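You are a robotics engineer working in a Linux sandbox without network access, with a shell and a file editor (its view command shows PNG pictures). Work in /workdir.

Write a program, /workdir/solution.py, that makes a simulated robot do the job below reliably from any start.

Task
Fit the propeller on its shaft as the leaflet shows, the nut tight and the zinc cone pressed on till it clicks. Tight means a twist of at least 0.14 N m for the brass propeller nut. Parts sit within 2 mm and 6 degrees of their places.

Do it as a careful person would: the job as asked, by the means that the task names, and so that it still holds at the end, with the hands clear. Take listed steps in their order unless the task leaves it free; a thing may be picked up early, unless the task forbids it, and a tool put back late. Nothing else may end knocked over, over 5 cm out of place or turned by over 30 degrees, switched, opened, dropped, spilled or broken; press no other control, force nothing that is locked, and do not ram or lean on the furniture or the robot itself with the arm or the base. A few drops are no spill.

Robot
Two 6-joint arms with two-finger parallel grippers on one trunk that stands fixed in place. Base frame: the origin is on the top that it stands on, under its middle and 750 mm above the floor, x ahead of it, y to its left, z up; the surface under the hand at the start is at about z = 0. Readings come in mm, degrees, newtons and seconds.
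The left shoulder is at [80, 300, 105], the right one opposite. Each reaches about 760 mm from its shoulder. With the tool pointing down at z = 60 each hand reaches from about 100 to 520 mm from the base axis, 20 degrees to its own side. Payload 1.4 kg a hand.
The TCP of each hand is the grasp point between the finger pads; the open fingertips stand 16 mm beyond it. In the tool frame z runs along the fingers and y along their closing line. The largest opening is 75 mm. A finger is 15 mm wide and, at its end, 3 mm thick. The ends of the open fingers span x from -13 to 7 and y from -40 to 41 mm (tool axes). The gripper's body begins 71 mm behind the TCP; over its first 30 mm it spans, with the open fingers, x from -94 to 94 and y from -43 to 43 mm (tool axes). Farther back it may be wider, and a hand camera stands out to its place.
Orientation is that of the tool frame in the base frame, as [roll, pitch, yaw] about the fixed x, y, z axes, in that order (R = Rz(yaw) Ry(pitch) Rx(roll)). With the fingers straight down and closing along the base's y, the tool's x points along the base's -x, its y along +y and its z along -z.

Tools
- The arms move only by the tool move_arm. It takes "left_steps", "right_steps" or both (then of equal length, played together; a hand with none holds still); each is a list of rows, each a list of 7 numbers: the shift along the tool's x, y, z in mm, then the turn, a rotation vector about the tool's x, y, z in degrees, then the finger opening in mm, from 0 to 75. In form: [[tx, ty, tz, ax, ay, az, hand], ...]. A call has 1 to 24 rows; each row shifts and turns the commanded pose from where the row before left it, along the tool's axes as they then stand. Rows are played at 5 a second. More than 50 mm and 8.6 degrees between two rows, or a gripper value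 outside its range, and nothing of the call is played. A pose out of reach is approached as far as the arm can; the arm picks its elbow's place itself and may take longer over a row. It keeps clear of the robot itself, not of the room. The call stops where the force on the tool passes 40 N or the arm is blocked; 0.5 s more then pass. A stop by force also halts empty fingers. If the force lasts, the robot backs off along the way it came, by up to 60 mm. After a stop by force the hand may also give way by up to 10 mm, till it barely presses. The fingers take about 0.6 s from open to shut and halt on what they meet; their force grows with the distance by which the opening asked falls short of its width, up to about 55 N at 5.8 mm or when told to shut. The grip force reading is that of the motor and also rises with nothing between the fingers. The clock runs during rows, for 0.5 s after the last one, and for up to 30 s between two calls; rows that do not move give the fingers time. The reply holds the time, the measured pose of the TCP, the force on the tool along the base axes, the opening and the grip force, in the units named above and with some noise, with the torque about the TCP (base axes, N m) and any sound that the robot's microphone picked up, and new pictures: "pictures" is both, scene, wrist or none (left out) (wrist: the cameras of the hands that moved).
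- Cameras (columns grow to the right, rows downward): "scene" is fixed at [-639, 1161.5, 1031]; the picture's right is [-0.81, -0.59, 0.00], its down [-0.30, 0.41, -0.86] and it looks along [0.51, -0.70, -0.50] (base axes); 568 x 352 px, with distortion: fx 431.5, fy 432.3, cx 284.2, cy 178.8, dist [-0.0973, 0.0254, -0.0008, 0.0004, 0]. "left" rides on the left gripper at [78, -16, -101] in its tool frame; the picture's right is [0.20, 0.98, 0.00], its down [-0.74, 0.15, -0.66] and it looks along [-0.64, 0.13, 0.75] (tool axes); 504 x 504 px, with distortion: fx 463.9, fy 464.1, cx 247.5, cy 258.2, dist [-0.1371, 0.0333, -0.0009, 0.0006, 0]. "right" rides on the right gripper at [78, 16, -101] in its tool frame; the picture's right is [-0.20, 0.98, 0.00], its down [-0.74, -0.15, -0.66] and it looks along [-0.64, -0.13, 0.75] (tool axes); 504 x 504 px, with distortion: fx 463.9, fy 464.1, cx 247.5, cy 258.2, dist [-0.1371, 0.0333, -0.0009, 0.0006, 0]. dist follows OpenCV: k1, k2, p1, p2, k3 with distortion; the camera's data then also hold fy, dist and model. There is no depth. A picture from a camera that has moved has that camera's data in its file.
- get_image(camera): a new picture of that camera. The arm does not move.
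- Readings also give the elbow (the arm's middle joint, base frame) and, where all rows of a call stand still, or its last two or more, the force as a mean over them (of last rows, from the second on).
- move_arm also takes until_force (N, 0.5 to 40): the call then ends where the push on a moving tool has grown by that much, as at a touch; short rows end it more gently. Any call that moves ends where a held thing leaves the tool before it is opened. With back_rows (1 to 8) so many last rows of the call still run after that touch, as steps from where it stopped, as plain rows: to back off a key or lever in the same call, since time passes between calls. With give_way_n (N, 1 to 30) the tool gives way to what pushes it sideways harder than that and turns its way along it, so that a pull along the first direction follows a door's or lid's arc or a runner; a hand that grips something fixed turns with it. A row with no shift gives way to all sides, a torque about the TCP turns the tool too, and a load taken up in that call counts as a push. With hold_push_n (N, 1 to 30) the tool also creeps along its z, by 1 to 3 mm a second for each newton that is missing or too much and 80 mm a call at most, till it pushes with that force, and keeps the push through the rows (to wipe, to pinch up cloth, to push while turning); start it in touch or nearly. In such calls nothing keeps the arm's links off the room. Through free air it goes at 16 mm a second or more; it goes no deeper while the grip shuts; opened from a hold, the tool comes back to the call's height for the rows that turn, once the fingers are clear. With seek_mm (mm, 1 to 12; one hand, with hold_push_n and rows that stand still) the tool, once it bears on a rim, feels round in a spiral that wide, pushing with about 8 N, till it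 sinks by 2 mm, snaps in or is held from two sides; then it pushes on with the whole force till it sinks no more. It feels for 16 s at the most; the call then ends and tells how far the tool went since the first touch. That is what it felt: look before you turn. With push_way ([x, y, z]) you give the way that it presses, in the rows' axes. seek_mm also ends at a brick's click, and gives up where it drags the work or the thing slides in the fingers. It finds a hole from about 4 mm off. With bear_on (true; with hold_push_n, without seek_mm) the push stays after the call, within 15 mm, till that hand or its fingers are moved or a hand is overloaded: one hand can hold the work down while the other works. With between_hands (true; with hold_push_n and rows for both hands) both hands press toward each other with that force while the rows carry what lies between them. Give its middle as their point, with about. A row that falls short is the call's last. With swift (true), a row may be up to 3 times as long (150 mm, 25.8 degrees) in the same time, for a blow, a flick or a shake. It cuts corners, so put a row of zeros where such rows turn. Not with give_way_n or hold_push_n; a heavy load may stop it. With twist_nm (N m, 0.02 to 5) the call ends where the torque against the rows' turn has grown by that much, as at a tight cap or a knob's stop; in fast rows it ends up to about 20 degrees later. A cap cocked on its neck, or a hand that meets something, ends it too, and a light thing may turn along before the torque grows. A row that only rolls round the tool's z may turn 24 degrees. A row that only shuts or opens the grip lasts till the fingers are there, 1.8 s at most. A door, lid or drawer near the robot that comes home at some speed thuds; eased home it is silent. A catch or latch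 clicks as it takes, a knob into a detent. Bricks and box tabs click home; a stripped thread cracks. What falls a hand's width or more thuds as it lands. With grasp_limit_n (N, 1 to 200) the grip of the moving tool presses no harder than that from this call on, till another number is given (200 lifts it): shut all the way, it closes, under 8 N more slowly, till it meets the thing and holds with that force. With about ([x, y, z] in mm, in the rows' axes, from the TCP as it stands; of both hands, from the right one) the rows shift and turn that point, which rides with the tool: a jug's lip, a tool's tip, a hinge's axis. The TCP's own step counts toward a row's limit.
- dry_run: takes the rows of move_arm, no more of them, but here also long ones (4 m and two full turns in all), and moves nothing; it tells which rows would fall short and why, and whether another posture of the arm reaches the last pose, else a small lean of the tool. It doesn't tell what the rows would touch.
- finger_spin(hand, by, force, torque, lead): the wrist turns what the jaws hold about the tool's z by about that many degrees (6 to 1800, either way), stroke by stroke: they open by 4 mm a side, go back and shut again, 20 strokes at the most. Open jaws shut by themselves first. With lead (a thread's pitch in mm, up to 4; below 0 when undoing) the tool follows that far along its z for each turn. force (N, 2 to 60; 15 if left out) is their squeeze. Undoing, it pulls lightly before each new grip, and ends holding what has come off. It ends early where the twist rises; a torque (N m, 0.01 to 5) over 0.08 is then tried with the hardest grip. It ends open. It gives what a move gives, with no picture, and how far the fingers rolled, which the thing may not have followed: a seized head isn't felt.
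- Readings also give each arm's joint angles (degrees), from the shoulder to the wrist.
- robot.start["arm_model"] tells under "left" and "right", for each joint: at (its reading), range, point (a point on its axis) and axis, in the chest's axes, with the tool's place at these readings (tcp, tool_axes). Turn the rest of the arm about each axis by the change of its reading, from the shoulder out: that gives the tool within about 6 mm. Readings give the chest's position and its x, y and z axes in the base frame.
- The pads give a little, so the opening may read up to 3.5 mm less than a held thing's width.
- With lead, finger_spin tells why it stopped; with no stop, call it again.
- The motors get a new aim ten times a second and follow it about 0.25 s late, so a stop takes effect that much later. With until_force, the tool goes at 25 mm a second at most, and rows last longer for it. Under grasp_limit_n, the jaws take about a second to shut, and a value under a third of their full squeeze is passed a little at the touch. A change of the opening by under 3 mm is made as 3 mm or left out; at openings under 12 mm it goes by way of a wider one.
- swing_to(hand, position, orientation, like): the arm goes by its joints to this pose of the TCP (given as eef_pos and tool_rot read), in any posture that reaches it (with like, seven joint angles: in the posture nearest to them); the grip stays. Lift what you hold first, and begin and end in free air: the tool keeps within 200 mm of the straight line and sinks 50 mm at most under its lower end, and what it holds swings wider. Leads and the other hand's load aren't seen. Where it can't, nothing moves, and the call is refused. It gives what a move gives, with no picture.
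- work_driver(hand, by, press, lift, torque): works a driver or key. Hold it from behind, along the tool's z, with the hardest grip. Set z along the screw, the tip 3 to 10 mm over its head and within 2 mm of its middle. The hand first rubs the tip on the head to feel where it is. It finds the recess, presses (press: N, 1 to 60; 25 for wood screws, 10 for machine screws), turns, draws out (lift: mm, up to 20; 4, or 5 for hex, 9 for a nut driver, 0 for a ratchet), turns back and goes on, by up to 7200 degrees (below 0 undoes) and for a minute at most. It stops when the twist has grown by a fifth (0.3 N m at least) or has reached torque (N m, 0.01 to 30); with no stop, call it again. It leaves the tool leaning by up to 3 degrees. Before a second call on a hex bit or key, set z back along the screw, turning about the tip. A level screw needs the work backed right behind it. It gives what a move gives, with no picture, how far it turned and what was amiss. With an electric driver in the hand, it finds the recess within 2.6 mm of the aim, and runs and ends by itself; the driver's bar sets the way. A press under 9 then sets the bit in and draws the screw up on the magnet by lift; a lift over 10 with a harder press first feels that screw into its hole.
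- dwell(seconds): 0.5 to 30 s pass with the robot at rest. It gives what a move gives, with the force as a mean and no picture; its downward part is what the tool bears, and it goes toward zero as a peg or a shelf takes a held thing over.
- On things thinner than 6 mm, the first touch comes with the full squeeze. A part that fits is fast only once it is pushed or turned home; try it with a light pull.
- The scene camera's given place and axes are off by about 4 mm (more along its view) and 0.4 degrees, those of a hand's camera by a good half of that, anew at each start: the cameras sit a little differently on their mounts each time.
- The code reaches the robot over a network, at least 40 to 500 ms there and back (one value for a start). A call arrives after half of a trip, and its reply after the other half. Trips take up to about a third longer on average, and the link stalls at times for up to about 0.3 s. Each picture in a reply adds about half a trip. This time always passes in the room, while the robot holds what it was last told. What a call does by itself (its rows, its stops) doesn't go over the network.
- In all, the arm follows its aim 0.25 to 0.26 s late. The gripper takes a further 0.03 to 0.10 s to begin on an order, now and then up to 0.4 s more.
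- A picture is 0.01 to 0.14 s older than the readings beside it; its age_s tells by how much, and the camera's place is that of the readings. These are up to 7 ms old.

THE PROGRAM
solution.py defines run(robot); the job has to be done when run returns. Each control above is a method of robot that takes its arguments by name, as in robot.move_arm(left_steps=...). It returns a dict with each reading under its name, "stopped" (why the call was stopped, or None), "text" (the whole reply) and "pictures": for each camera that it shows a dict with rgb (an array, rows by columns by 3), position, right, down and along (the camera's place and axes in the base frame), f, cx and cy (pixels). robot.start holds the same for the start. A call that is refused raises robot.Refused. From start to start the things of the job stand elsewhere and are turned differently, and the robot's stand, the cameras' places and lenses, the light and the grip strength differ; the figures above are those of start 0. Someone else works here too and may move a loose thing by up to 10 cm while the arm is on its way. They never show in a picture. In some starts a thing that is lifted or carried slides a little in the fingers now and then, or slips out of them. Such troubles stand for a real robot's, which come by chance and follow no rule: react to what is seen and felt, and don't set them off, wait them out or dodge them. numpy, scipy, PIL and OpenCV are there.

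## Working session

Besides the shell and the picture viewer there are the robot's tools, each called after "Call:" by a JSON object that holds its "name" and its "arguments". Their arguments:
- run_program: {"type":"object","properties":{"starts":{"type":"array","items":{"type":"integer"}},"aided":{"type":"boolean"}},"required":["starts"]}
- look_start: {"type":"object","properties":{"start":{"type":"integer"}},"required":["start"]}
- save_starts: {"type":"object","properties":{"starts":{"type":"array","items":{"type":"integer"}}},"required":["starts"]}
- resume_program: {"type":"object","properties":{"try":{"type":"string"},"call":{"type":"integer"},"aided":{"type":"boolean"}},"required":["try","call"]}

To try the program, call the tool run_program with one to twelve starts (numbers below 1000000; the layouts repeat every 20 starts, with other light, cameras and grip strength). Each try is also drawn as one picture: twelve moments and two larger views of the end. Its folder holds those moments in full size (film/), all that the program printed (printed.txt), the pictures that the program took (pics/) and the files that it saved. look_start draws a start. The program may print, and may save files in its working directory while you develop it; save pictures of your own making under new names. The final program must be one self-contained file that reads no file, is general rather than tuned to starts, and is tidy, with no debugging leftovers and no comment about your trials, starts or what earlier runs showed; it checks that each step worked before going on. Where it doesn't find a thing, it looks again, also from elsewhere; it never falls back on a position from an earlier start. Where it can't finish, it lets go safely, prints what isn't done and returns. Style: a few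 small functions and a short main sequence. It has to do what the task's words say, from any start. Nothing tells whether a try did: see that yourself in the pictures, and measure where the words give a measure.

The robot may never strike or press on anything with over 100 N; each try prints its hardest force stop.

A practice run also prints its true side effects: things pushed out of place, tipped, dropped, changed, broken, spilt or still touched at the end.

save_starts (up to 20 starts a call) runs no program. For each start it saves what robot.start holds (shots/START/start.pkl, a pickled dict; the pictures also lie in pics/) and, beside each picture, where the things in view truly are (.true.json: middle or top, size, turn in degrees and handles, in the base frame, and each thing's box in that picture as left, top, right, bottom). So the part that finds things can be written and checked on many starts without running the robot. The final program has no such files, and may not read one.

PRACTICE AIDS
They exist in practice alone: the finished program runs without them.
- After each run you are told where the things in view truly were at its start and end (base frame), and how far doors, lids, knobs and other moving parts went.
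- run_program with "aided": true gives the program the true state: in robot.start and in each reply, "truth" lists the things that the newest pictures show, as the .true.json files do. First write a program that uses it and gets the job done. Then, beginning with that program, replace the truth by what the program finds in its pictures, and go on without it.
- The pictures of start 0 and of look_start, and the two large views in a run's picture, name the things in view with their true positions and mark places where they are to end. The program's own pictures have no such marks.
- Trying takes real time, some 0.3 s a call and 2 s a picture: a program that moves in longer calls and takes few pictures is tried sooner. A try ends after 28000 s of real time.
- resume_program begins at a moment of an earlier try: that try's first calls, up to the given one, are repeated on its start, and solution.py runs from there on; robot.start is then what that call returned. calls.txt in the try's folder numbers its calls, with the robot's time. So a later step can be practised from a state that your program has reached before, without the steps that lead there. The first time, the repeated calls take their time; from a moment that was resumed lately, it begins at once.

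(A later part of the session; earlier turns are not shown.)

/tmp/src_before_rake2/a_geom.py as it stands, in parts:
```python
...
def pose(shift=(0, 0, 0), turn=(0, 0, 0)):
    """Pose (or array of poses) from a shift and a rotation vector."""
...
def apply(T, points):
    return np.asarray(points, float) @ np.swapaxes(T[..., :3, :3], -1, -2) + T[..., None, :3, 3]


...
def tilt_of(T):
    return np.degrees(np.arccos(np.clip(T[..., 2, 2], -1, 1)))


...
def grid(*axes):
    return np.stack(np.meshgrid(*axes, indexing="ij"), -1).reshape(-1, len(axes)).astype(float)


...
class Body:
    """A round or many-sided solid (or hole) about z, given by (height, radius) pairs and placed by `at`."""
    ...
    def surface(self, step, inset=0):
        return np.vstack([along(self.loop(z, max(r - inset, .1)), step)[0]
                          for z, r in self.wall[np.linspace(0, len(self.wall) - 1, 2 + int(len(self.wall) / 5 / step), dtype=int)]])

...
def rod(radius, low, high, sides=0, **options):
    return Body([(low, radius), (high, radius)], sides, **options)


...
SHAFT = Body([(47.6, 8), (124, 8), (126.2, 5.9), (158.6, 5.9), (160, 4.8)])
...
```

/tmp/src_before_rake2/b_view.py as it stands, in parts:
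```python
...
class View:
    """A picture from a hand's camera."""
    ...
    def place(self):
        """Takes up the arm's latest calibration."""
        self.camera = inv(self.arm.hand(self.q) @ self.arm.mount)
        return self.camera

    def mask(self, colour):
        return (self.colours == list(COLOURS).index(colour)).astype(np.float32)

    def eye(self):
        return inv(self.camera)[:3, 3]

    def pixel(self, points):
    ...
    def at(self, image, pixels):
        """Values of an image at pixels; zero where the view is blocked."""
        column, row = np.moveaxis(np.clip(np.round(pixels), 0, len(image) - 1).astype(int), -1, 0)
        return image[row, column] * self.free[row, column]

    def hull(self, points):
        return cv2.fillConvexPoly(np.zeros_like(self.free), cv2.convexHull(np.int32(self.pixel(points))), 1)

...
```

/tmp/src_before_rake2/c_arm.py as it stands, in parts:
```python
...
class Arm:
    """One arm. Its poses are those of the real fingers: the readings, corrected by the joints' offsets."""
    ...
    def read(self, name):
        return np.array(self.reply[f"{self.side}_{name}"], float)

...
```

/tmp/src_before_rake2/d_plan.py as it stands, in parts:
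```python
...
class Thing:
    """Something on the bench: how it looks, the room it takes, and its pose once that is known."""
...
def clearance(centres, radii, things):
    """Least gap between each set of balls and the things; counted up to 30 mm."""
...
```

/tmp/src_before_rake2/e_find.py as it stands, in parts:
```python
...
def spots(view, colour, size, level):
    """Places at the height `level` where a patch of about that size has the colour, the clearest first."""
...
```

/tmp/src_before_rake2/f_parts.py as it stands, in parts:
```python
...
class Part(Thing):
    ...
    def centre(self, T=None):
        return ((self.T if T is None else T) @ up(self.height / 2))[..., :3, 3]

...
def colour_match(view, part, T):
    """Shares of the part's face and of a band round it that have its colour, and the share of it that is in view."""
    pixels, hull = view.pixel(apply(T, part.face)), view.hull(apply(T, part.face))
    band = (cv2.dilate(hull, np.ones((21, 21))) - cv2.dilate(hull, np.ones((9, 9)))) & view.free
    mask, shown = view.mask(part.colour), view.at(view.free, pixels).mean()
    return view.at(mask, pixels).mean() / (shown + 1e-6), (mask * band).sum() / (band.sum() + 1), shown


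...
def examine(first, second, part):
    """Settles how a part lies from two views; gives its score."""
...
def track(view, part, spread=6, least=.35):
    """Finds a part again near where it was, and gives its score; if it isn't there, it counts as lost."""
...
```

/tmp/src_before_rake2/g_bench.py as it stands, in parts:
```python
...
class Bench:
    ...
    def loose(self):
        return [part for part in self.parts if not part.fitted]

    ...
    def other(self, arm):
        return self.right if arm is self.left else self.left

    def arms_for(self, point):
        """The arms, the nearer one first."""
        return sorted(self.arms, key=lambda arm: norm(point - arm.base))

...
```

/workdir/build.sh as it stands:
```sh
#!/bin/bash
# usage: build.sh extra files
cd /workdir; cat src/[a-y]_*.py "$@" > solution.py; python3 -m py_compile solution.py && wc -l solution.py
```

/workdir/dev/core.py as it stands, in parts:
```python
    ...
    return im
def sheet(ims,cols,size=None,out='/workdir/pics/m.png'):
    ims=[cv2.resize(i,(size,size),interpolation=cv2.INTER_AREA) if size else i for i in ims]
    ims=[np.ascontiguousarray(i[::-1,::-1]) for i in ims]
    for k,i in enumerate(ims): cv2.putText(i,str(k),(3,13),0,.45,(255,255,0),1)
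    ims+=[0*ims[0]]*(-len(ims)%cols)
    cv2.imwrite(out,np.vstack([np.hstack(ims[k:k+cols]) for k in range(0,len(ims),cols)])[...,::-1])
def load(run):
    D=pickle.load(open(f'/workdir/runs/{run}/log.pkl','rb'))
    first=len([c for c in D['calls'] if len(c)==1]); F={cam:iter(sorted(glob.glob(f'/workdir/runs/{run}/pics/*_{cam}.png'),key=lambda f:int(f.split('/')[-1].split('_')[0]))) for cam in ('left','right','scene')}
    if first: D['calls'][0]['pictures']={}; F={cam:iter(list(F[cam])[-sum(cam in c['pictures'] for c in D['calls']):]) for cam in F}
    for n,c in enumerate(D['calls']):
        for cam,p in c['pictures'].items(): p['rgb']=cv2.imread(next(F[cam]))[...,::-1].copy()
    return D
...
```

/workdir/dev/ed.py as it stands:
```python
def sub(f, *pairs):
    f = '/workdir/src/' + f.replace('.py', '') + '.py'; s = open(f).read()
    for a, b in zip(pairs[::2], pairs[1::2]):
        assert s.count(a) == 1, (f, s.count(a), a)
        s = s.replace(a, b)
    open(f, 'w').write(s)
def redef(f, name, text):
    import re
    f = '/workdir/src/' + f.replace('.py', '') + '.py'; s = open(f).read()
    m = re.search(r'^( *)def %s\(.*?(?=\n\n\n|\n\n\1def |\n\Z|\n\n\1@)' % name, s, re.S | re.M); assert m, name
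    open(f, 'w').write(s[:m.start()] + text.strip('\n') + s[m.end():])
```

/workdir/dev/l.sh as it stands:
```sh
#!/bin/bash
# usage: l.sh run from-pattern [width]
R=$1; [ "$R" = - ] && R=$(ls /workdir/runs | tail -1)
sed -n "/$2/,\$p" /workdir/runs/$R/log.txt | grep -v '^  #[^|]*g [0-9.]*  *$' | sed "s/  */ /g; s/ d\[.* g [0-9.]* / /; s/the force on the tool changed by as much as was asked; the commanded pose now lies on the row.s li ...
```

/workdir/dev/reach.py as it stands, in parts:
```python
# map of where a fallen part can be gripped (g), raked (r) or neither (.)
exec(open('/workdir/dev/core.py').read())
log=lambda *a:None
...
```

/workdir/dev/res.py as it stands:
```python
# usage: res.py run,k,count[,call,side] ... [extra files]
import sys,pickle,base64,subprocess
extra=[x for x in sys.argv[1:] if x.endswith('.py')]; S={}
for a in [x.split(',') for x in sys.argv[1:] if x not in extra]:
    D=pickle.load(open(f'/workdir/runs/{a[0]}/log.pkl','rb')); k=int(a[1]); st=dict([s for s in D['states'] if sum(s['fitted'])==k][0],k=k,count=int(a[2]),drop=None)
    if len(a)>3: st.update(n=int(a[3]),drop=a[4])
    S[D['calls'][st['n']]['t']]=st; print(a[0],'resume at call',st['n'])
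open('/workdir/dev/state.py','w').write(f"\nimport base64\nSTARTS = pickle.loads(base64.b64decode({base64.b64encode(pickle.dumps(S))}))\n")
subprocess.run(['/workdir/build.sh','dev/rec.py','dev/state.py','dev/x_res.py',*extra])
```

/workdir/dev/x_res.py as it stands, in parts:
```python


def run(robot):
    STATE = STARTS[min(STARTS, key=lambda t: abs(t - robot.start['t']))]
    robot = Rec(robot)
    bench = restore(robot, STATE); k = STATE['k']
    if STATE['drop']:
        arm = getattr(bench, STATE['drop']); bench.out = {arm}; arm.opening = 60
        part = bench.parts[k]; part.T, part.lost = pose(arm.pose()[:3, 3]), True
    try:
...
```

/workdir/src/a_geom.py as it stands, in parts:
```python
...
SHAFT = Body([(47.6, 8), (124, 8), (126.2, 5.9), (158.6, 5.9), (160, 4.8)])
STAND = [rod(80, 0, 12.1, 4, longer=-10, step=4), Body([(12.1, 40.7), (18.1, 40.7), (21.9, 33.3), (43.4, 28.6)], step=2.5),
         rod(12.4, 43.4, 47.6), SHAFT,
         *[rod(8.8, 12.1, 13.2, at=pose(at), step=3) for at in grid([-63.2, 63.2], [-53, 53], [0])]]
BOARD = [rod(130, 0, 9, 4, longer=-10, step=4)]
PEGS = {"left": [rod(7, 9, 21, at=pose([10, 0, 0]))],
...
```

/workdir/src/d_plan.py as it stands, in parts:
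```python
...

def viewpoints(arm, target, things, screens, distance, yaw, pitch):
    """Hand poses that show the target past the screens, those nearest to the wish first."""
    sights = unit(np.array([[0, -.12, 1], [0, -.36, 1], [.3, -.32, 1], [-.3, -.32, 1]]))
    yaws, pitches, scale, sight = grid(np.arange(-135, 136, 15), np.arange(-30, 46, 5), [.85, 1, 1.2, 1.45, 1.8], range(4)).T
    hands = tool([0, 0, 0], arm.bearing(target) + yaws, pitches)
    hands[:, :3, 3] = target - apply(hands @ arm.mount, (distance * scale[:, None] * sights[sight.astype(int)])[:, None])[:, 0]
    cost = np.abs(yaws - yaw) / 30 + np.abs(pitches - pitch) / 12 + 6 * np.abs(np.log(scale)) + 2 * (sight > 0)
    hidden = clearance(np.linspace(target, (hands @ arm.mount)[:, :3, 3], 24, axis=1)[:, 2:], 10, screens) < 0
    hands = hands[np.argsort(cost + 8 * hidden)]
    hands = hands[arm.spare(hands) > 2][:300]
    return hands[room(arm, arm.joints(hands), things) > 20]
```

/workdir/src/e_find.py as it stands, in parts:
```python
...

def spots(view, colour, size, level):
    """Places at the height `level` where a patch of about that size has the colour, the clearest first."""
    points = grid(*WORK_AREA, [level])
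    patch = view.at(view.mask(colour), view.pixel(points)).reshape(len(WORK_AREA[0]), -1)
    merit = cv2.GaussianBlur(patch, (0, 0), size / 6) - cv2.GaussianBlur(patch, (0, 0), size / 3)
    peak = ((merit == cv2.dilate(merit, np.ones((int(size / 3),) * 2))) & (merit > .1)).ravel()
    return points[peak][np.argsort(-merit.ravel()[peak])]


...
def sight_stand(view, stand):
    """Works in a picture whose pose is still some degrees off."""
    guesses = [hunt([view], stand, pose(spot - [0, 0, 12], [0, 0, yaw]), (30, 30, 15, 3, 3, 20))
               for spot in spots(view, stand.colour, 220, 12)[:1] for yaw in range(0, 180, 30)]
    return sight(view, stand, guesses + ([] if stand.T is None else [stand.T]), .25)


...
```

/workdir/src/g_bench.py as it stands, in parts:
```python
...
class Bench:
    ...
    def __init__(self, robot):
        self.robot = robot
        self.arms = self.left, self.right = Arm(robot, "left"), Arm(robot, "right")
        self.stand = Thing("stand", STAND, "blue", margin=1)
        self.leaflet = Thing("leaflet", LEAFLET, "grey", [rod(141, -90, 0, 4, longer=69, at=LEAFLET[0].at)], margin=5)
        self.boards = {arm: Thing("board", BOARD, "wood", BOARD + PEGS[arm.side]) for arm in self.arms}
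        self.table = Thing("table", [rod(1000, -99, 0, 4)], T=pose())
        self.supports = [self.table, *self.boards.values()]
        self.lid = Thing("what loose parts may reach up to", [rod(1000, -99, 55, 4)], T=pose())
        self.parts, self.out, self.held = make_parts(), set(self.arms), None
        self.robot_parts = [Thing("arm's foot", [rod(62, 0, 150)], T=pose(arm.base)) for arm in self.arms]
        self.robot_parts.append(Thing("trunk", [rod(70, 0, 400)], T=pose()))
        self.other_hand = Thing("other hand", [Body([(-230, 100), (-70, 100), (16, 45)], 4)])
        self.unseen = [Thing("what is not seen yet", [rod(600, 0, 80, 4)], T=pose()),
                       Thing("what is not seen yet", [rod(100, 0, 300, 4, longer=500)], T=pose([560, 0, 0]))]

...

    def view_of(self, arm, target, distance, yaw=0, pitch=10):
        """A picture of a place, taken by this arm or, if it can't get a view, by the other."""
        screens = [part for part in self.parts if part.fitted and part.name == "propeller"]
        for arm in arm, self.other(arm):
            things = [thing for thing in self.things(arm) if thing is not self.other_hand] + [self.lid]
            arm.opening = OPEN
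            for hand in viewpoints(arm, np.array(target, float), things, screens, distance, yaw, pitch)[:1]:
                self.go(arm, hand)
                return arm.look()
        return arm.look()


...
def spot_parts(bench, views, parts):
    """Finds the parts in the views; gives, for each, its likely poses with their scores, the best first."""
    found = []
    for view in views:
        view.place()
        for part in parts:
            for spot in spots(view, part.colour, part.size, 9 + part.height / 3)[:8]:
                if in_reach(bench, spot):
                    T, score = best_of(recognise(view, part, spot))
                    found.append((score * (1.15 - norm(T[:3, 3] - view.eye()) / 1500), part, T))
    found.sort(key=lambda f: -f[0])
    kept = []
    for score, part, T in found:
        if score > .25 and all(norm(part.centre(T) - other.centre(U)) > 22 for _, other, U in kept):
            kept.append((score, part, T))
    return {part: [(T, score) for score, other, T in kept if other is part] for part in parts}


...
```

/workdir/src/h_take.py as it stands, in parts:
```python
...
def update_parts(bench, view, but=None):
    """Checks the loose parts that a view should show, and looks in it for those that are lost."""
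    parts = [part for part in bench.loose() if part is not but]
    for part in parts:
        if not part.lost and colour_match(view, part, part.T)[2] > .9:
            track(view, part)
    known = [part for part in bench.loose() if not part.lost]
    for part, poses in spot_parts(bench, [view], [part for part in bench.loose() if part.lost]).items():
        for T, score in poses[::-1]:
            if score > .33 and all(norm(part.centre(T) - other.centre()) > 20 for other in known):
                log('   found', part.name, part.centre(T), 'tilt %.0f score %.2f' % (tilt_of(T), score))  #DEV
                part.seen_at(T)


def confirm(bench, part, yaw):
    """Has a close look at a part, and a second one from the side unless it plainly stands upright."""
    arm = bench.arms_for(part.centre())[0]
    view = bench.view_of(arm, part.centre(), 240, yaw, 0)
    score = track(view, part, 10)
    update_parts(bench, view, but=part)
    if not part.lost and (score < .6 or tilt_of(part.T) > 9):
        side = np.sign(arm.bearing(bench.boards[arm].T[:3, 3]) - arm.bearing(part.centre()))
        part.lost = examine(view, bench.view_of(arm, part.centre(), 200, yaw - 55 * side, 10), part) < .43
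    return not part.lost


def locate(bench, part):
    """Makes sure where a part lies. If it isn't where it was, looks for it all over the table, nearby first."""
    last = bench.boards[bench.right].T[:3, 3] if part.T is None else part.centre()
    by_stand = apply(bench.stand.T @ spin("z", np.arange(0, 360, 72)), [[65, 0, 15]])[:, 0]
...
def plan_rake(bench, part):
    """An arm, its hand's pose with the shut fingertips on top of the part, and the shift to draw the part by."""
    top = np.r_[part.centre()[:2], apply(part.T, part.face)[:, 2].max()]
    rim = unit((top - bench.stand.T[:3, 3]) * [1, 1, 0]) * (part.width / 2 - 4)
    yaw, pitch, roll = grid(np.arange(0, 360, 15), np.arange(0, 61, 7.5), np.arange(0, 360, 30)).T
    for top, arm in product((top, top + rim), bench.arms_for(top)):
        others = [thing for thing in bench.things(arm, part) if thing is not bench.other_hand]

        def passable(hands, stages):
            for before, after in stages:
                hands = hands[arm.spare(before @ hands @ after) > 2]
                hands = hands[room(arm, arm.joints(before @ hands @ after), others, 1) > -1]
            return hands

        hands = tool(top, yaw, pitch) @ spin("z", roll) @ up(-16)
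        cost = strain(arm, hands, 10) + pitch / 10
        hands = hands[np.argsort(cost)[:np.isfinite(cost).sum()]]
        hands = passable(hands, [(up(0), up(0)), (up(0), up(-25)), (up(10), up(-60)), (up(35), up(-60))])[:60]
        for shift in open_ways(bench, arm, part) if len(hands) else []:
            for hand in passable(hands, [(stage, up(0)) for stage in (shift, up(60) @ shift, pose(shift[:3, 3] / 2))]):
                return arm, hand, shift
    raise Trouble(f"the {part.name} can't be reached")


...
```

```bash
cd /workdir; dev/l.sh - '== spacer' | head -80
```

```text
== spacer
 shaft [-0.5 -0.2 -1.4] score 0.51
 on shaft spacer [ 0.2 -0.2 0.1 0.2 -0.3 0.5] score 0.21 true [-19. -56. 15.] tilt 180 yaw 8.0
 shaft [-0.5 -0.2 -1.4] score 0.51
 on shaft spacer [ 0.2 -0.2 0.1 0.5 -0.4 30.9] score 0.22 true [-19. -56. 15.] tilt 180 yaw 8.0
 track lock washer [ 305.9 -121.2 9.3] tilt 0 score 0.00
 track cone [ 417.5 -297.3 24.6] tilt 1 score 0.17
 found lock washer [219.5 -25.7 11. ] tilt 2 score 0.34
 track lock washer [219.9 -18.2 -2.1] tilt 2 score 0.04
 track nut [ 361.3 -298. 12.3] tilt 2 score 0.58
 found cone [ 425.4 -322.4 15.2] tilt 6 score 0.43
 found cone [ 412.6 -290.6 25.4] tilt 13 score 0.49
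 found lock washer [286.8 309.6 12.6] tilt 26 score 0.38
 found spacer [ 398.4 -174.9 9. ] tilt 22 score 0.44
 track spacer [ 407.4 -158.6 16.5] tilt 22 score 0.01
 found spacer [ 300.6 -124.1 10.3] tilt 6 score 0.38
 examine spacer [ 300.6 -123.3 17.4] tilt 5 score 0.36 [(0.36, 3), (0.35, 10), (0.35, 5)] true [([192.0, -4.0, 19.0], 180)]
 found spacer [ 305.5 -123.6 13.2] tilt 6 score 0.36
 found spacer [291.3 236.4 21.2] tilt 85 score 0.37
 track spacer [275.5 218.6 10.2] tilt 85 score 0.01
 found spacer [274.4 253.5 10.4] tilt 29 score 0.36
 track spacer [257.5 251.7 -0.6] tilt 29 score 0.01
 track lock washer [276. 301.8 6.5] tilt 26 score 0.01
 found spacer [ 210.2 -198.6 10.5] tilt 37 score 0.38
 track spacer [ 213. -194.8 -3.3] tilt 40 score 0.17
 found lock washer [ 298.6 -124.7 18.5] tilt 1 score 0.62
 track lock washer [ 297. -126.5 20.8] tilt 1 score 0.59
 track lock washer [ 294.4 -128. 25.4] tilt 3 score 0.80
 found spacer [216.1 277.7 15.8] tilt 89 score 0.34
 track spacer [216. 273.6 14.8] tilt 84 score 0.33
 found spacer [507.7 261.9 20.2] tilt 97 score 0.42
 track spacer [491.7 256.1 40.7] tilt 99 score 0.21
 track nut [ 356.7 -297.7 13. ] tilt 1 score 0.80
 found spacer [ 206.8 -213.9 13.6] tilt 95 score 0.36
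 track spacer [ 208.1 -211. 15.1] tilt 98 score 0.37
 track lock washer [ 294. -129.1 22.5] tilt 2 score 0.64
 examine spacer [ 209.6 -212.4 10.2] tilt 88 score 0.33 [(0.33, 88), (0.32, 92), (0.29, 93)] true [([192.0, -4.0, 19.0], 180)]
 track nut [ 355.9 -299.4 13.5] tilt 1 score 0.79
 track cone [ 410.4 -296.9 21.8] tilt 6 score 0.69
 track nut [ 355.1 -299.6 13.1] tilt 1 score 0.75
 track cone [ 409.2 -297.3 21. ] tilt 1 score 0.81
!! TROUBLE the spacer was not found
 track nut [ 358. -297.4 15.5] tilt 1 score 0.79
 track cone [ 414.2 -296.1 23.8] tilt 1 score 0.72
 found spacer [ 205. -206.9 9.3] tilt 27 score 0.33
 track spacer [ 205.9 -207.3 7. ] tilt 32 score 0.35
 track nut [ 356.6 -296.6 15.2] tilt 1 score 0.79
 examine spacer [ 206. -208.9 5.9] tilt 34 score 0.28 [(0.26, 92), (0.24, 95), (0.24, 83)] true [([192.0, -4.0, 19.0], 180)]
 track nut [ 356.2 -298.2 14.3] tilt 1 score 0.81
 track lock washer [ 294.1 -128.6 25.7] tilt 3 score 0.80
 track nut [ 355.6 -298.1 13.2] tilt 1 score 0.77
 track cone [ 410.6 -295.8 21.4] tilt 2 score 0.78
 track lock washer [ 296.9 -127.2 26.6] tilt 3 score 0.77
 found spacer [297.9 237.3 11.7] tilt 28 score 0.33
 track spacer [308.9 234.4 18.5] tilt 28 score 0.01
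 found spacer [279.2 306.2 9.2] tilt 24 score 0.43
 track spacer [261.9 305.2 -0.9] tilt 24 score 0.02
 track lock washer [ 297.7 -126.8 25.3] tilt 1 score 0.75
 track lock washer [ 302.8 -122.4 14.8] tilt 2 score 0.48
 track nut [ 361.8 -298.3 13. ] tilt 2 score 0.57
 track cone [ 415.1 -294.8 23.8] tilt 2 score 0.59
 track nut [ 355.1 -299.8 12.6] tilt 0 score 0.71
 track cone [ 408.9 -297.1 21.1] tilt 2 score 0.83
 track lock washer [ 291.4 -131.4 8.2] tilt 0 score 0.01
 track nut [ 360.6 -297.8 12.3] tilt 0 score 0.61
 track cone [ 414.2 -296.1 22.7] tilt 3 score 0.74
 found lock washer [ 291.4 -281.8 7.5] tilt 3 score 0.37
 found spacer [217.2 271.2 19.4] tilt 90 score 0.35
 track spacer [219.1 273.5 12.5] tilt 87 score 0.24
 found spacer [216.3 354.8 15.2] tilt 93 score 0.34
 track spacer [212.4 351.2 10.5] tilt 97 score 0.26
!! TROUBLE the spacer was not found
 found spacer [216. 349.3 22. ] tilt 85 score 0.38
 track spacer [211. 336.2 23.7] tilt 82 score 0.34
 found spacer [214.5 350.7 19.7] tilt 94 score 0.33
 examine spacer [216.3 334.4 15.8] tilt 84 score 0.43 [(0.4, 90), (0.4, 90), (0.37, 84)] true [([192.0, -4.0, 19.0], 180)]
 track nut [ 362.2 -298. 13.5] tilt 1 score 0.73
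 found spacer [ 399.6 -167.9 9.7] tilt 22 score 0.38
 track spacer [ 394.2 -150.6 9. ] tilt 21 score 0.03
 found spacer [ 300.4 -124.3 11.4] tilt 21 score 0.38
```

```bash
cd /workdir; dev/l.sh 036_start5 '== spacer' | grep -n 'spacer' | head -20; cat > dev/where.py <<'EOF'
# usage: where.py run x,y,z [max] [half] : crops of all pictures that show a place
exec(open('/workdir/dev/core.py').read())
run=sys.argv[1]; D=load(run); p=np.array(sys.argv[2].split(','),float); half=int(sys.argv[4]) if len(sys.argv)>4 else 80
st=D['states'][0]; src=sys.argv[5] if len(sys.argv)>5 else run
arms={}
for s,v in zip(('left','right'),st['arms']):
    a=Arm.__new__(Arm); a.side=s; a.sign=1 if s=='left' else -1; a.base=np.array([60,300*a.sign,0.]); a.offsets,a.mount,a.cast,a.opening=v; arms[s]=a
ims=[]
for n,c in enumerate(D['calls']):
    for cam,pic in c['pictures'].items():
        if cam=='scene' or f'{cam}_eef_pos' not in c: continue
        arms[cam].reply=c; v=View(pic,arms[cam]); u=v.pixel([p])[0]
        if 10<u[0]<494 and 10<u[1]<430:
            im=cv2.copyMakeBorder(v.rgb,half,half,half,half,0)[int(u[1]):int(u[1])+2*half,int(u[0]):int(u[0])+2*half]
            im=np.ascontiguousarray(cv2.resize(im,(250,250),interpolation=cv2.INTER_CUBIC)[::-1,::-1]); cv2.putText(im,f'{n}{cam[0]} {v.at(v.free,u[None])[0]}',(3,13),0,.45,(255,255,0),1); ims.append(im)
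ims=ims[:int(sys.argv[3]) if len(sys.argv)>3 else 18]; ims+=[0*ims[0]]*(-len(ims)%6)
cv2.imwrite('/workdir/pics/m.png',np.vstack([np.hstack(ims[k:k+6]) for k in range(0,len(ims),6)])[...,::-1])
EOF
python3 dev/where.py 037_start5 192,-4,19 18
```

```text
1:== spacer
3: on shaft spacer [ 0.3 -0.3 0. 0.6 0.2 0.3] score 0.20 true [-19. -56. 15.] tilt 180 yaw 8.0
5: on shaft spacer [ 0.3 -0.3 0.1 0.5 -0.1 30.2] score 0.21 true [-19. -56. 15.] tilt 180 yaw 8.0
16: found spacer [255.4 247.5 9. ] tilt 12 score 0.35
17: found spacer [ 306. -124.1 12.5] tilt 9 score 0.42
18: track spacer [ 304. -120.6 7.3] tilt 5 score 0.39
19: examine spacer [ 301.1 -124.8 15.2] tilt 13 score 0.36 [(0.36, 9), (0.35, 7), (0.34, 5)] true [([192.0, -4.0, 19.0], 180)]
24: found spacer [ 299.4 -125.9 22. ] tilt 17 score 0.43
25: track spacer [ 300.9 -124.8 17.2] tilt 15 score 0.42
26: examine spacer [ 301.8 -125.1 14.5] tilt 7 score 0.40 [(0.39, 15), (0.38, 7), (0.37, 6)] true [([192.0, -4.0, 19.0], 180)]
27: found spacer [ 203. -167.4 10.6] tilt 29 score 0.37
28: found spacer [196.2 -8.5 20.8] tilt 2 score 0.45
29: track spacer [199.4 -6.1 18.7] tilt 0 score 0.48
30: examine spacer [201.1 -6.1 17.1] tilt 1 score 0.49 [(0.48, 2), (0.48, 1), (0.48, 1)] true [([192.0, -4.0, 19.0], 180)]
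31: plan spacer seat_for 0 cost inf 
32: plan spacer seat_for 0 cost inf 
33: plan spacer rest_for 0 cost inf 
34: plan spacer rest_for 0 cost inf 
35:!! TROUBLE the spacer can't be reached
36: track spacer [200.7 -4.9 16.9] tilt 1 score 0.49
```

View /workdir/pics/m.png

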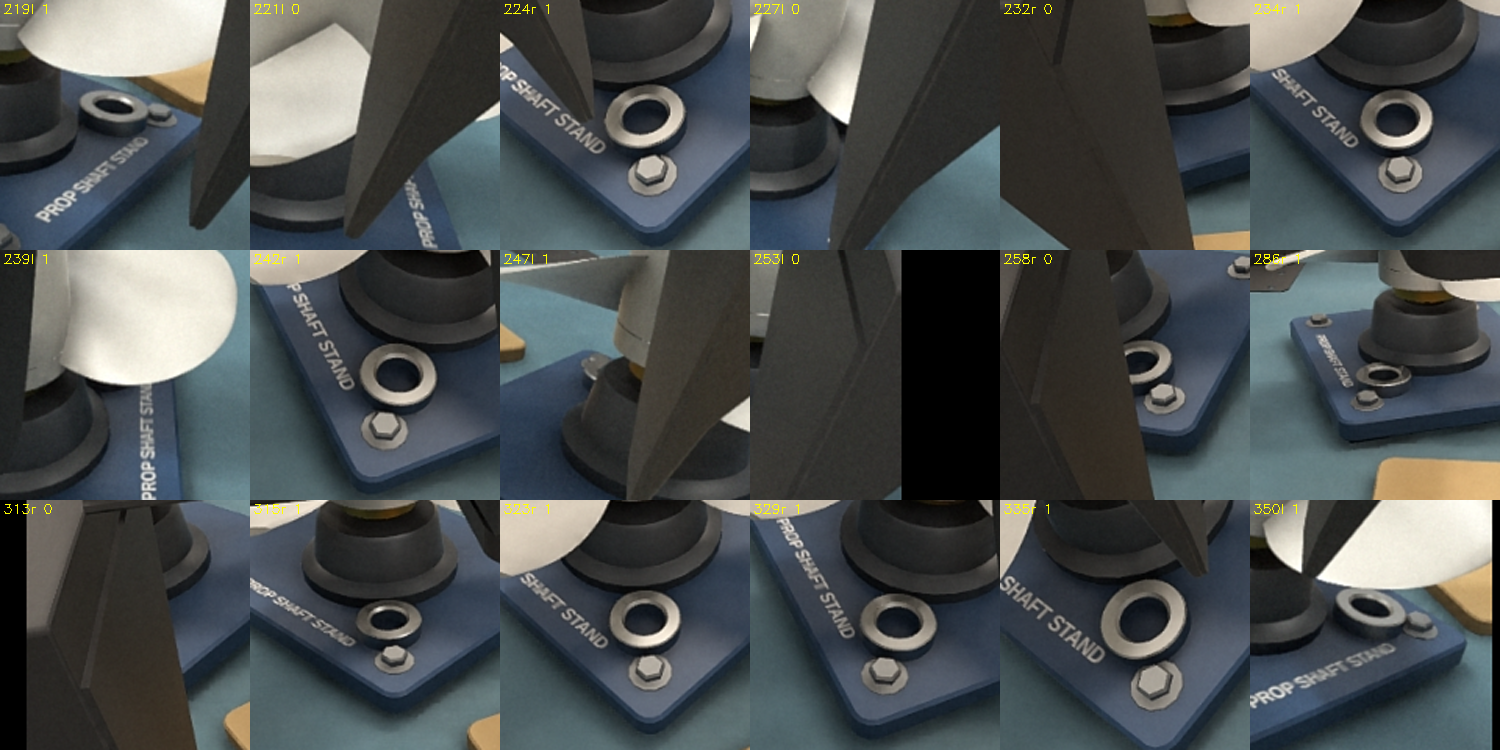

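```bash
cd /workdir; python3 - <<'EOF'
exec(open('/workdir/dev/ed.py').read())
sub('e_find','''def spots(view, colour, size, level):
    """Places at the height `level` where a patch of about that size has the colour, the clearest first."""''','''def spots(view, mask, size, level):
    """Places at the height `level` where the mask has a patch of about that size, the clearest first."""''',
'view.at(view.mask(colour), view.pixel(points))','view.at(mask, view.pixel(points))',
'spots(view, stand.colour, 220, 12)','spots(view, view.mask(stand.colour), 220, 12)')
sub('g_bench','''        view.place()
        for part in parts:
            for spot in spots(view, part.colour, part.size, 9 + part.height / 3)[:8]:''','''        view.place()
        boss = view.hull(apply(bench.stand.T, BOSS.surface(10)))
        for part in parts:
            for spot in spots(view, view.mask(part.colour) * (1 - boss), part.size, 9 + part.height / 3)[:8]:''',
'Thing("stand", STAND, "blue", margin=1)','Thing("stand", STAND, "blue", STAND + BOLTS, margin=1)',
'''    def view_of(self, arm, target, distance, yaw=0, pitch=10):
        """A picture of a place, taken by this arm or, if it can't get a view, by the other."""
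        screens = [part for part in self.parts if part.fitted and part.name == "propeller"]
''','''    def screens(self):
        """What may stand in the way of a view."""
        return [part for part in self.parts if part.fitted and part.name == "propeller"]

    def view_of(self, arm, target, distance, yaw=0, pitch=10):
        """A picture of a place, taken by this arm or, if it can't get a view, by the other."""
''','things, screens, distance, yaw, pitch)[:1]','things, self.screens(), distance, yaw, pitch)[:1]')
sub('a_geom','''STAND = [rod(80, 0, 12.1, 4, longer=-10, step=4), Body([(12.1, 40.7), (18.1, 40.7), (21.9, 33.3), (43.4, 28.6)], step=2.5),
         rod(12.4, 43.4, 47.6), SHAFT,
         *[rod(8.8, 12.1, 13.2, at=pose(at), step=3) for at in grid([-63.2, 63.2], [-53, 53], [0])]]
''','''BOSS = Body([(12.1, 40.7), (18.1, 40.7), (21.9, 33.3), (43.4, 28.6)], step=2.5)
BOLTS = [rod(6, 12.1, 20, at=pose(at)) for at in grid([-63.2, 63.2], [-53, 53], [0])]
STAND = [rod(80, 0, 12.1, 4, longer=-10, step=4), BOSS, rod(12.4, 43.4, 47.6), SHAFT,
         *[rod(8.8, 12.1, 13.2, at=bolt.at, step=3) for bolt in BOLTS]]
''')
sub('d_plan','''def viewpoints(''','''def hidden(target, eyes, screens):
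    return clearance(np.linspace(target, eyes, 24, axis=-2)[..., 2:, :], 10, screens) < 0


def viewpoints(''','''    hidden = clearance(np.linspace(target, (hands @ arm.mount)[:, :3, 3], 24, axis=1)[:, 2:], 10, screens) < 0
    hands = hands[np.argsort(cost + 8 * hidden)]
''','''    hands = hands[np.argsort(cost + 8 * hidden(target, (hands @ arm.mount)[:, :3, 3], screens))]
''')
sub('h_take','''    parts = [part for part in bench.loose() if part is not but]
    for part in parts:
        if not part.lost and colour_match(view, part, part.T)[2] > .9:
''','''    for part in [part for part in bench.loose() if part is not but and not part.lost]:
        if colour_match(view, part, part.T)[2] > .9 and not hidden(part.centre(), view.eye(), bench.screens()):
''')
redef('h_take','confirm','''
def confirm(bench, part, yaw):
    """Has a close look at a part, and a second one from the side unless it plainly stands upright."""
    arm = bench.arms_for(part.centre())[0]
    bearing = arm.bearing(part.centre())
    step = 55 * np.sign(bearing - arm.bearing(bench.boards[arm].T[:3, 3]))
    if part.height < 15 and tilt_of(part.T) > 60:
        yaw += (np.degrees(np.arctan2(*part.T[1::-1, 2])) - bearing + 90) % 180 - 90 - step / 2
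    view = bench.view_of(arm, part.centre(), 240, yaw, 0)
    score = track(view, part, 10, least=.3)
    update_parts(bench, view, but=part)
    if not part.lost and (score < .6 or tilt_of(part.T) > 9):
        part.lost = examine(view, bench.view_of(arm, part.centre(), 200, yaw + step, 10), part) < .43
    return not part.lost
''')
EOF
grep -n "spots(" src/*.py dev/absent.py; python3 dev/res.py 032_start3,3,1,256,right 032_start5,3,1,214,right 032_start8,5,1,332,right 027_start4,2,1,147,right
```

```text
src/e_find.py:8:def spots(view, mask, size, level):
src/e_find.py:49:               for spot in spots(view, view.mask(stand.colour), 220, 12)[:1] for yaw in range(0, 180, 30)]
src/g_bench.py:133:            for spot in spots(view, view.mask(part.colour) * (1 - boss), part.size, 9 + part.height / 3)[:8]:
src/h_take.py:98:def free_spots(bench, arm, part):
src/h_take.py:116:    places = free_spots(bench, arm, part)[spot.astype(int)]
1606 solution.py
032_start3 resume at call 256
032_start5 resume at call 214
032_start8 resume at call 332
027_start4 resume at call 147
```

Call:
{"name": "resume_program", "arguments": {"try": "032_start5", "call": 214, "aided": true}}

```text
start 5: the program ran to its end; ended at 1013 s after 283 calls; force stops 0; side effects: none; picture: runs/038_start5/film.png
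truly, at the start (base frame, mm): propeller shaft stand middle [211.0, 52.0, 80.0], turned -69.0 degrees; brass thrust washer middle [422.0, -108.0, 14.0], turned 165.0 degrees; white propeller middle [330.0, 303.0, 37.0], turned -90.0 degrees; orange drive sleeve middle [351.0, -166.0, 36.0], turned 16.0 degrees; steel spacer middle [226.0, -112.0, 13.0], turned -166.0 degrees; dark lock washer middle [296.0, -118.0, 18.0], turned -90.0 degrees; brass propeller nut middle [358.0, -289.0, 15.0], turned -12.0 degrees; zinc nose cone middle [417.0, -284.0, 25.0], turned 10.0 degrees; propeller board middle [327.0, 312.0, 11.0], turned -90.0 degrees; hardware board middle [326.0, -188.0, 11.0], turned -90.0 degrees; propeller leaflet middle [590.0, 60.0, 133.0], turned -89.0 degrees
truly, at the end (base frame, mm): propeller shaft stand middle [211.0, 52.0, 80.0], turned -69.0 degrees; white propeller middle [201.0, 54.0, 87.0], turned -157.0 degrees; orange drive sleeve middle [211.0, 52.0, 98.0], turned 113.0 degrees; steel spacer middle [197.0, 0.0, 19.0], turned 2.0 degrees; dark lock washer middle [296.0, -118.0, 18.0], turned -90.0 degrees; brass propeller nut middle [358.0, -289.0, 15.0], turned -12.0 degrees; zinc nose cone middle [411.0, -285.0, 25.0], turned 10.0 degrees; propeller board middle [326.0, 312.0, 11.0], turned -90.0 degrees; hardware board middle [326.0, -188.0, 11.0], turned -90.0 degrees; used spark plug middle [260.0, -595.0, 45.0], turned -180.0 degrees; spark plug block middle [224.0, -595.0, 15.0], turned -180.0 degrees; spark plug tester test key middle [384.0, -722.0, 50.0], slid to -0.0 (shut 0.0, open 2.0); plug tester hood middle [468.0, -700.0, 127.0], turned to -0.0 degrees (shut 0.0, open 100.0)
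truly, parts that move: plug tester hood turns from 0 (shut) to 100 (open) degrees: -0 at the start, -0 to -0 on the way, -0 at the end; spark plug tester test key slides from 0 (shut) to 2 (open) mm: -0 at the start, -0 to -0 on the way, -0 at the end
spacer: the spacer can't be reached
spacer: the spacer can't be reached
spacer: the spacer could not be taken well
spacer: the spacer was not found
FAILED
```

```bash
cd /workdir; dev/l.sh - '== spacer' 170 | grep -v 'track \(nut\|cone\|lock\)\|shaft' | head -70
```

```text
== spacer
 found spacer [207.5 -11.8 15.7] tilt 2 score 0.42
 track spacer [200.2 -5.6 17.4] tilt 1 score 0.53
 examine spacer [199.8 -4.5 14.5] tilt 2 score 0.49 [(0.49, 2), (0.49, 2), (0.49, 2)] true [([192.0, -4.0, 19.0], 180)]
 plan spacer seat_for 0 cost inf 
 plan spacer seat_for 0 cost inf 
 plan spacer rest_for 0 cost inf 
 plan spacer rest_for 0 cost inf 
!! TROUBLE the spacer can't be reached
 track spacer [200.7 -5.1 17. ] tilt 1 score 0.48
 examine spacer [201. -4.3 14.9] tilt 2 score 0.49 [(0.49, 2), (0.49, 2), (0.49, 2)] true [([192.0, -4.0, 19.0], 180)]
 plan spacer seat_for 0 cost inf 
 plan spacer seat_for 0 cost inf 
 plan spacer rest_for 0 cost inf 
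 plan spacer rest_for 0 cost inf 
!! TROUBLE the spacer can't be reached
 track spacer [200.7 -5.4 18. ] tilt 0 score 0.47
 examine spacer [199.4 -4.9 15. ] tilt 2 score 0.48 [(0.48, 2), (0.48, 1), (0.48, 1)] true [([192.0, -4.0, 19.0], 180)]
 plan spacer seat_for 0 cost inf 
 plan spacer seat_for 0 cost inf 
 plan spacer rest_for 0 cost inf 
 plan spacer rest_for 0 cost inf 
 rake right [199.4 -4.9 15. ] [ 77.9 -45. 0. ] pitch 45 [ 47.4 -11.3 154.8 -5.5 -20.6 67.6]
 track spacer [198.3 -5. 17.8] tilt 1 score 0.50
 #241 t468.6 r n7 STOP 7: FORCE
 track spacer [258.5 -44.6 14.8] tilt 1 score 0.04
 found spacer [200.6 -3.2 16.8] tilt 0 score 0.48
 track spacer [202.8 -3. 19. ] tilt 1 score 0.48
 examine spacer [203.3 -2.3 16.8] tilt 1 score 0.45 [(0.45, 1), (0.45, 1), (0.37, 5)] true [([194.0, 0.0, 19.0], 180)]
 plan spacer seat_for 0 cost inf 
 plan spacer seat_for 0 cost inf 
 plan spacer rest_for 0 cost inf 
 plan spacer rest_for 0 cost inf 
 rake right [203.3 -2.3 16.8] [ 45. -77.9 0. ] pitch 52 [ 44.8 -9.5 160.5 -19.7 -25.1 68.5]
 track spacer [200.1 -2.5 18.2] tilt 1 score 0.47
 #258 t505.6 r n5 STOP 5: FORCE
 #259 t507.6 r n7 STOP 6: FORCE
 track spacer [236.4 -67.2 21.9] tilt 1 score 0.03
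 found spacer [174.6 5.8 21.4] tilt 82 score 0.34
 examine spacer [178.2 10.6 27.6] tilt 86 score 0.27 [(0.25, 91), (0.21, 102), (0.13, 96)] true [([194.0, 0.0, 19.0], 180)]
 found spacer [202. -2.6 17.8] tilt 1 score 0.43
 track spacer [203.4 -2.5 17.1] tilt 1 score 0.48
 examine spacer [202.2 -1.8 14.7] tilt 2 score 0.47 [(0.47, 2), (0.47, 2), (0.47, 2)] true [([194.0, 0.0, 19.0], 180)]
 plan spacer seat_for 0 cost inf 
 plan spacer seat_for 0 cost inf 
 plan spacer rest_for 0 cost inf 
 plan spacer rest_for 0 cost inf 
 rake right [202.2 -1.8 14.7] [ 45. -77.9 0. ] pitch 52 [ 45.2 -9.1 160.9 -20.7 -24.8 68.8]
 track spacer [199.7 -2.2 18.8] tilt 1 score 0.45
 #291 t581.8 r n7 STOP 6: FORCE
 track spacer [244.2 -62.7 17.7] tilt 1 score 0.03
 found spacer [201.3 -2.4 16.2] tilt 1 score 0.45
 track spacer [202.5 -2.2 17.9] tilt 1 score 0.48
 examine spacer [202. -1.4 14.7] tilt 2 score 0.47 [(0.47, 2), (0.46, 2), (0.46, 2)] true [([194.0, 0.0, 19.0], 180)]
 plan spacer seat_for 0 cost inf 
 plan spacer seat_for 0 cost inf 
 plan spacer rest_for 0 cost inf 
 plan spacer rest_for 0 cost inf 
 rake right [202. -1.4 14.7] [ 45. -77.9 0. ] pitch 52 [ 45.4 -9. 160.9 -20.7 -24.7 68.9]
 track spacer [200. -2.5 18.7] tilt 1 score 0.44
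 #309 t620.2 r n7 STOP 6: FORCE
 track spacer [237.5 -66.7 23.1] tilt 3 score 0.04
 found spacer [ 207.5 -166.3 15.5] tilt 89 score 0.33
 found spacer [342. 243.9 19.8] tilt 94 score 0.34
 track spacer [336.6 222.9 28.2] tilt 94 score 0.03
 found spacer [ 205.2 -182.7 18. ] tilt 91 score 0.34
 track spacer [ 211.2 -166.7 4.7] tilt 92 score 0.27
 found spacer [ 209.2 -163.2 15.9] tilt 93 score 0.34
 examine spacer [ 209.1 -165.3 11.3] tilt 94 score 0.27 [(0.26, 84), (0.26, 26), (0.24, 90)] true [([196.0, -2.0, 19.0], 180)]
 found spacer [227.4 267.3 7. ] tilt 28 score 0.36
```

```bash
cd /workdir; grep -A8 '   rake' runs/038_start5/log.txt | grep '^  #' | cut -c1-175 | sed 's/  */ /g' | head -14; python3 dev/see.py 038_start5 239,257,289 500
```

```text
 #235 t456.5 r n1 d[0. 0. 0. 0. 0. 0.] w0 {} -> [245.8, -101.5, 131.5] F [-0.7, -0.7, 0.9] M [0.03, -0.02, 0.01] w 0.0 g 39.1 
 #236 t461.2 r n20 d[ 7.9 88.5 48.8 -1.6 -28.2 134.3] w0 {} -> [177.7, -61.4, 107.2] F [1.3, -0.2, 0.5] M [-0.03, -0.03, 0.03] w 0.0 g 39.0 
 #237 t462.4 r n2 d[ 0.7 -16.6 17.6 -0.3 -0.3 0.3] w0 {} -> [176.5, -60.0, 83.7] F [-0.1, -1.0, 1.0] M [0.01, -0.01, 0.01] w 0.0 g 38.5 
 #238 t463.7 r n3 d[-1.2 -8.1 42.4 0.3 -0.1 0.1] w0 {} -> [183.6, -35.9, 48.7] F [1.1, 0.1, 0.3] M [-0.01, 0.06, -0.01] w 0.0 g 38.3 
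 #239 t464.6 r n1 d[0. 0. 0. 0. 0. 0.] w0 {'pictures': 'wrist'} -> [183.5, -36.0, 48.6] F [0.0, -1.0, 0.7] M [0.01, -0.03, 0.07] w 0.0 g 38.4 
 #240 t466.5 r n5 d[ 1. 4.3 20.1 0.3 -0. 0. ] w0 {'until_force': 10} -> [187.2, -17.0, 38.3] F [-1.1, -0.3, 0.8] M [-0.04, 0.04, 0.02] w 0.0 g 38.3 
 #241 t468.6 r n7 d[ 0. -7.2 7. 0. 0. 0. ] w0 {'until_force': 4} -> [190.2, -10.9, 39.2] F [-0.1, 1.1, 0.7] M [-0.02, -0.02, 0.0] w 0.0 g 38.6 stopped in row 7 (right
 #253 t496.0 r n1 d[0. 0. 0. 0. 0. 0.] w0 {} -> [192.1, -111.0, 131.6] F [-0.2, -0.6, -0.7] M [-0.01, -0.03, 0.01] w 0.0 g 37.6 
 #254 t500.1 r n17 d[-13.5 37. 53.3 -16.5 -30.6 106.4] w0 {} -> [180.1, -64.8, 102.7] F [1.5, 0.0, 0.4] M [-0.03, -0.02, 0.0] w 0.0 g 37.0 
 #255 t501.2 r n2 d[ 0.3 -19.6 15.7 -0.3 0. 0.6] w0 {} -> [180.1, -63.9, 78.7] F [0.2, -0.7, 1.0] M [-0.02, 0.03, 0.01] w 0.0 g 37.7 
 #256 t502.5 r n3 d[-0.3 -9.1 41.7 0. 0.2 -0.1] w0 {} -> [185.8, -36.1, 46.2] F [1.4, -0.4, 1.7] M [0.0, 0.04, -0.01] w 0.0 g 37.4 
 #257 t503.5 r n1 d[0. 0. 0. 0. 0. 0.] w0 {'pictures': 'wrist'} -> [185.7, -36.1, 46.1] F [0.3, -0.3, 0.6] M [0.0, -0.03, 0.05] w 0.0 g 37.9 
 #258 t505.6 r n5 d[ 1.6 3.7 20.5 0.2 -0.2 -0.1] w0 {'until_force': 10} -> [186.2, -22.2, 36.8] F [0.0, -1.8, 0.1] M [-0.02, 0.05, 0.02] w 0.0 g 37.9 stopped in row 5 (righ
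 #259 t507.6 r n7 d[-0. -8. 6.1 0. 0. 0. ] w0 {'until_force': 4} -> [189.9, -18.4, 37.2] F [0.9, 0.8, -0.4] M [0.03, -0.03, 0.06] w 0.0 g 37.5 stopped in row 6 (right
```

View /workdir/pics/m.png

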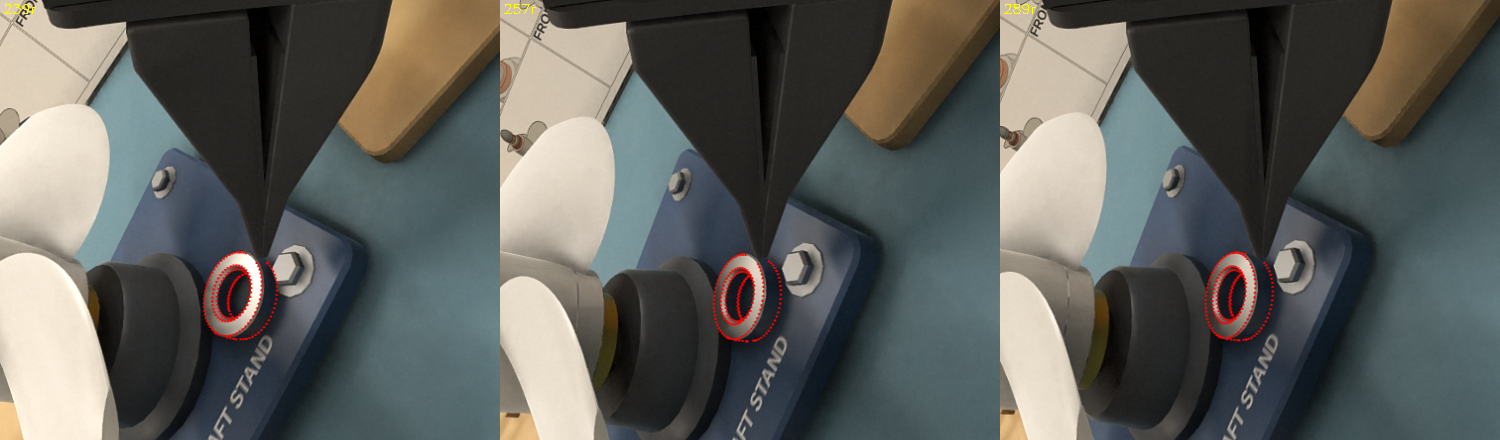

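```bash
cd /workdir; sed -i 's/\* (part.width \/ 2 - 4)$/* (part.width \/ 2 - 9)/' src/h_take.py; grep -n "width / 2" src/h_take.py; python3 dev/res.py 032_start3,3,1,256,right 032_start5,3,1,214,right 032_start8,5,1,332,right 027_start4,2,1,147,right
```

```text
208:    rim = unit((top - bench.stand.T[:3, 3]) * [1, 1, 0]) * (part.width / 2 - 9)
1606 solution.py
032_start3 resume at call 256
032_start5 resume at call 214
032_start8 resume at call 332
027_start4 resume at call 147
```

Call:
{"name": "resume_program", "arguments": {"try": "027_start4", "call": 147, "aided": true}}

```text
start 4: the program ran to its end; ended at 1024 s after 343 calls; force stops 0; side effects: none; picture: runs/039_start4/film.png
truly, at the start (base frame, mm): propeller shaft stand middle [323.0, 34.0, 80.0], turned 95.0 degrees; brass thrust washer middle [454.0, -242.0, 10.0], turned 166.0 degrees; white propeller middle [319.0, 266.0, 37.0], turned -90.0 degrees; orange drive sleeve middle [198.0, -115.0, 36.0], turned -140.0 degrees; steel spacer middle [446.0, -104.0, 10.0], turned 180.0 degrees; dark lock washer middle [285.0, -155.0, 18.0], turned -90.0 degrees; brass propeller nut middle [424.0, -335.0, 15.0], turned 106.0 degrees; zinc nose cone middle [410.0, -163.0, 25.0], turned -93.0 degrees; propeller board middle [315.0, 275.0, 11.0], turned -90.0 degrees; hardware board middle [315.0, -225.0, 11.0], turned -90.0 degrees; propeller leaflet middle [588.0, 50.0, 133.0], turned -89.0 degrees; used spark plug middle [224.0, -645.0, 45.0], turned -180.0 degrees; spark plug block middle [224.0, -645.0, 15.0], turned -180.0 degrees
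truly, at the end (base frame, mm): propeller shaft stand middle [323.0, 34.0, 80.0], turned 95.0 degrees; white propeller middle [313.0, 31.0, 87.0], turned -128.0 degrees; orange drive sleeve middle [283.0, -66.0, 16.0], turned 174.0 degrees; steel spacer middle [446.0, -104.0, 10.0], turned 180.0 degrees; dark lock washer middle [285.0, -155.0, 18.0], turned -90.0 degrees; brass propeller nut middle [424.0, -335.0, 15.0], turned 106.0 degrees; zinc nose cone middle [410.0, -163.0, 25.0], turned -93.0 degrees; propeller board middle [316.0, 276.0, 11.0], turned -90.0 degrees; hardware board middle [315.0, -225.0, 11.0], turned -90.0 degrees; used spark plug middle [224.0, -645.0, 45.0], turned -180.0 degrees; used spark plug middle [260.0, -645.0, 45.0], turned -180.0 degrees; spark plug block middle [224.0, -645.0, 15.0], turned -180.0 degrees
sleeve: the sleeve could not be taken well
sleeve: the sleeve could not be taken well
sleeve: the sleeve could not be taken well
sleeve: the sleeve could not be taken well
FAILED
```

Call:
{"name": "resume_program", "arguments": {"try": "032_start3", "call": 256, "aided": true}}

```text
start 3: the program ran to its end; ended at 1184 s after 313 calls; force stops 0; side effects: none; picture: runs/040_start3/film.png
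truly, at the start (base frame, mm): propeller shaft stand middle [305.0, 35.0, 80.0], turned 16.0 degrees; brass thrust washer middle [219.0, -136.0, 14.0], turned -154.0 degrees; white propeller middle [319.0, 266.0, 37.0], turned -90.0 degrees; orange drive sleeve middle [496.0, -231.0, 16.0], turned -88.0 degrees; steel spacer middle [364.0, -152.0, 13.0], turned -158.0 degrees; dark lock washer middle [285.0, -155.0, 18.0], turned -90.0 degrees; brass propeller nut middle [402.0, -355.0, 11.0], turned 87.0 degrees; zinc nose cone middle [339.0, -227.0, 25.0], turned 172.0 degrees; propeller board middle [315.0, 275.0, 11.0], turned -90.0 degrees; hardware board middle [315.0, -225.0, 11.0], turned -90.0 degrees; propeller leaflet middle [576.0, 12.0, 133.0], turned -89.0 degrees; used spark plug middle [260.0, -645.0, 45.0], turned -180.0 degrees; used spark plug middle [224.0, -645.0, 45.0], turned -180.0 degrees; spark plug block middle [224.0, -645.0, 15.0], turned -180.0 degrees
truly, at the end (base frame, mm): propeller shaft stand middle [305.0, 36.0, 80.0], turned 16.0 degrees; white propeller middle [295.0, 31.0, 87.0], turned -120.0 degrees; orange drive sleeve middle [305.0, 36.0, 98.0], turned -30.0 degrees; dark lock washer middle [285.0, -154.0, 18.0], turned -90.0 degrees; brass propeller nut middle [402.0, -355.0, 11.0], turned 86.0 degrees; zinc nose cone middle [339.0, -226.0, 25.0], turned 172.0 degrees; propeller board middle [315.0, 275.0, 11.0], turned -90.0 degrees; hardware board middle [315.0, -224.0, 11.0], turned -90.0 degrees; used spark plug middle [224.0, -645.0, 45.0], turned -180.0 degrees; used spark plug middle [260.0, -645.0, 45.0], turned -180.0 degrees; spark plug block middle [224.0, -645.0, 15.0], turned -180.0 degrees
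truly, parts that move: plug tester hood turns from 0 (shut) to 100 (open) degrees: -0 at the start, -0 to -0 on the way, -0 at the end
spacer: the spacer was not found
spacer: the spacer was not found
spacer: the spacer can't be reached
spacer: the spacer can't be reached
FAILED
```

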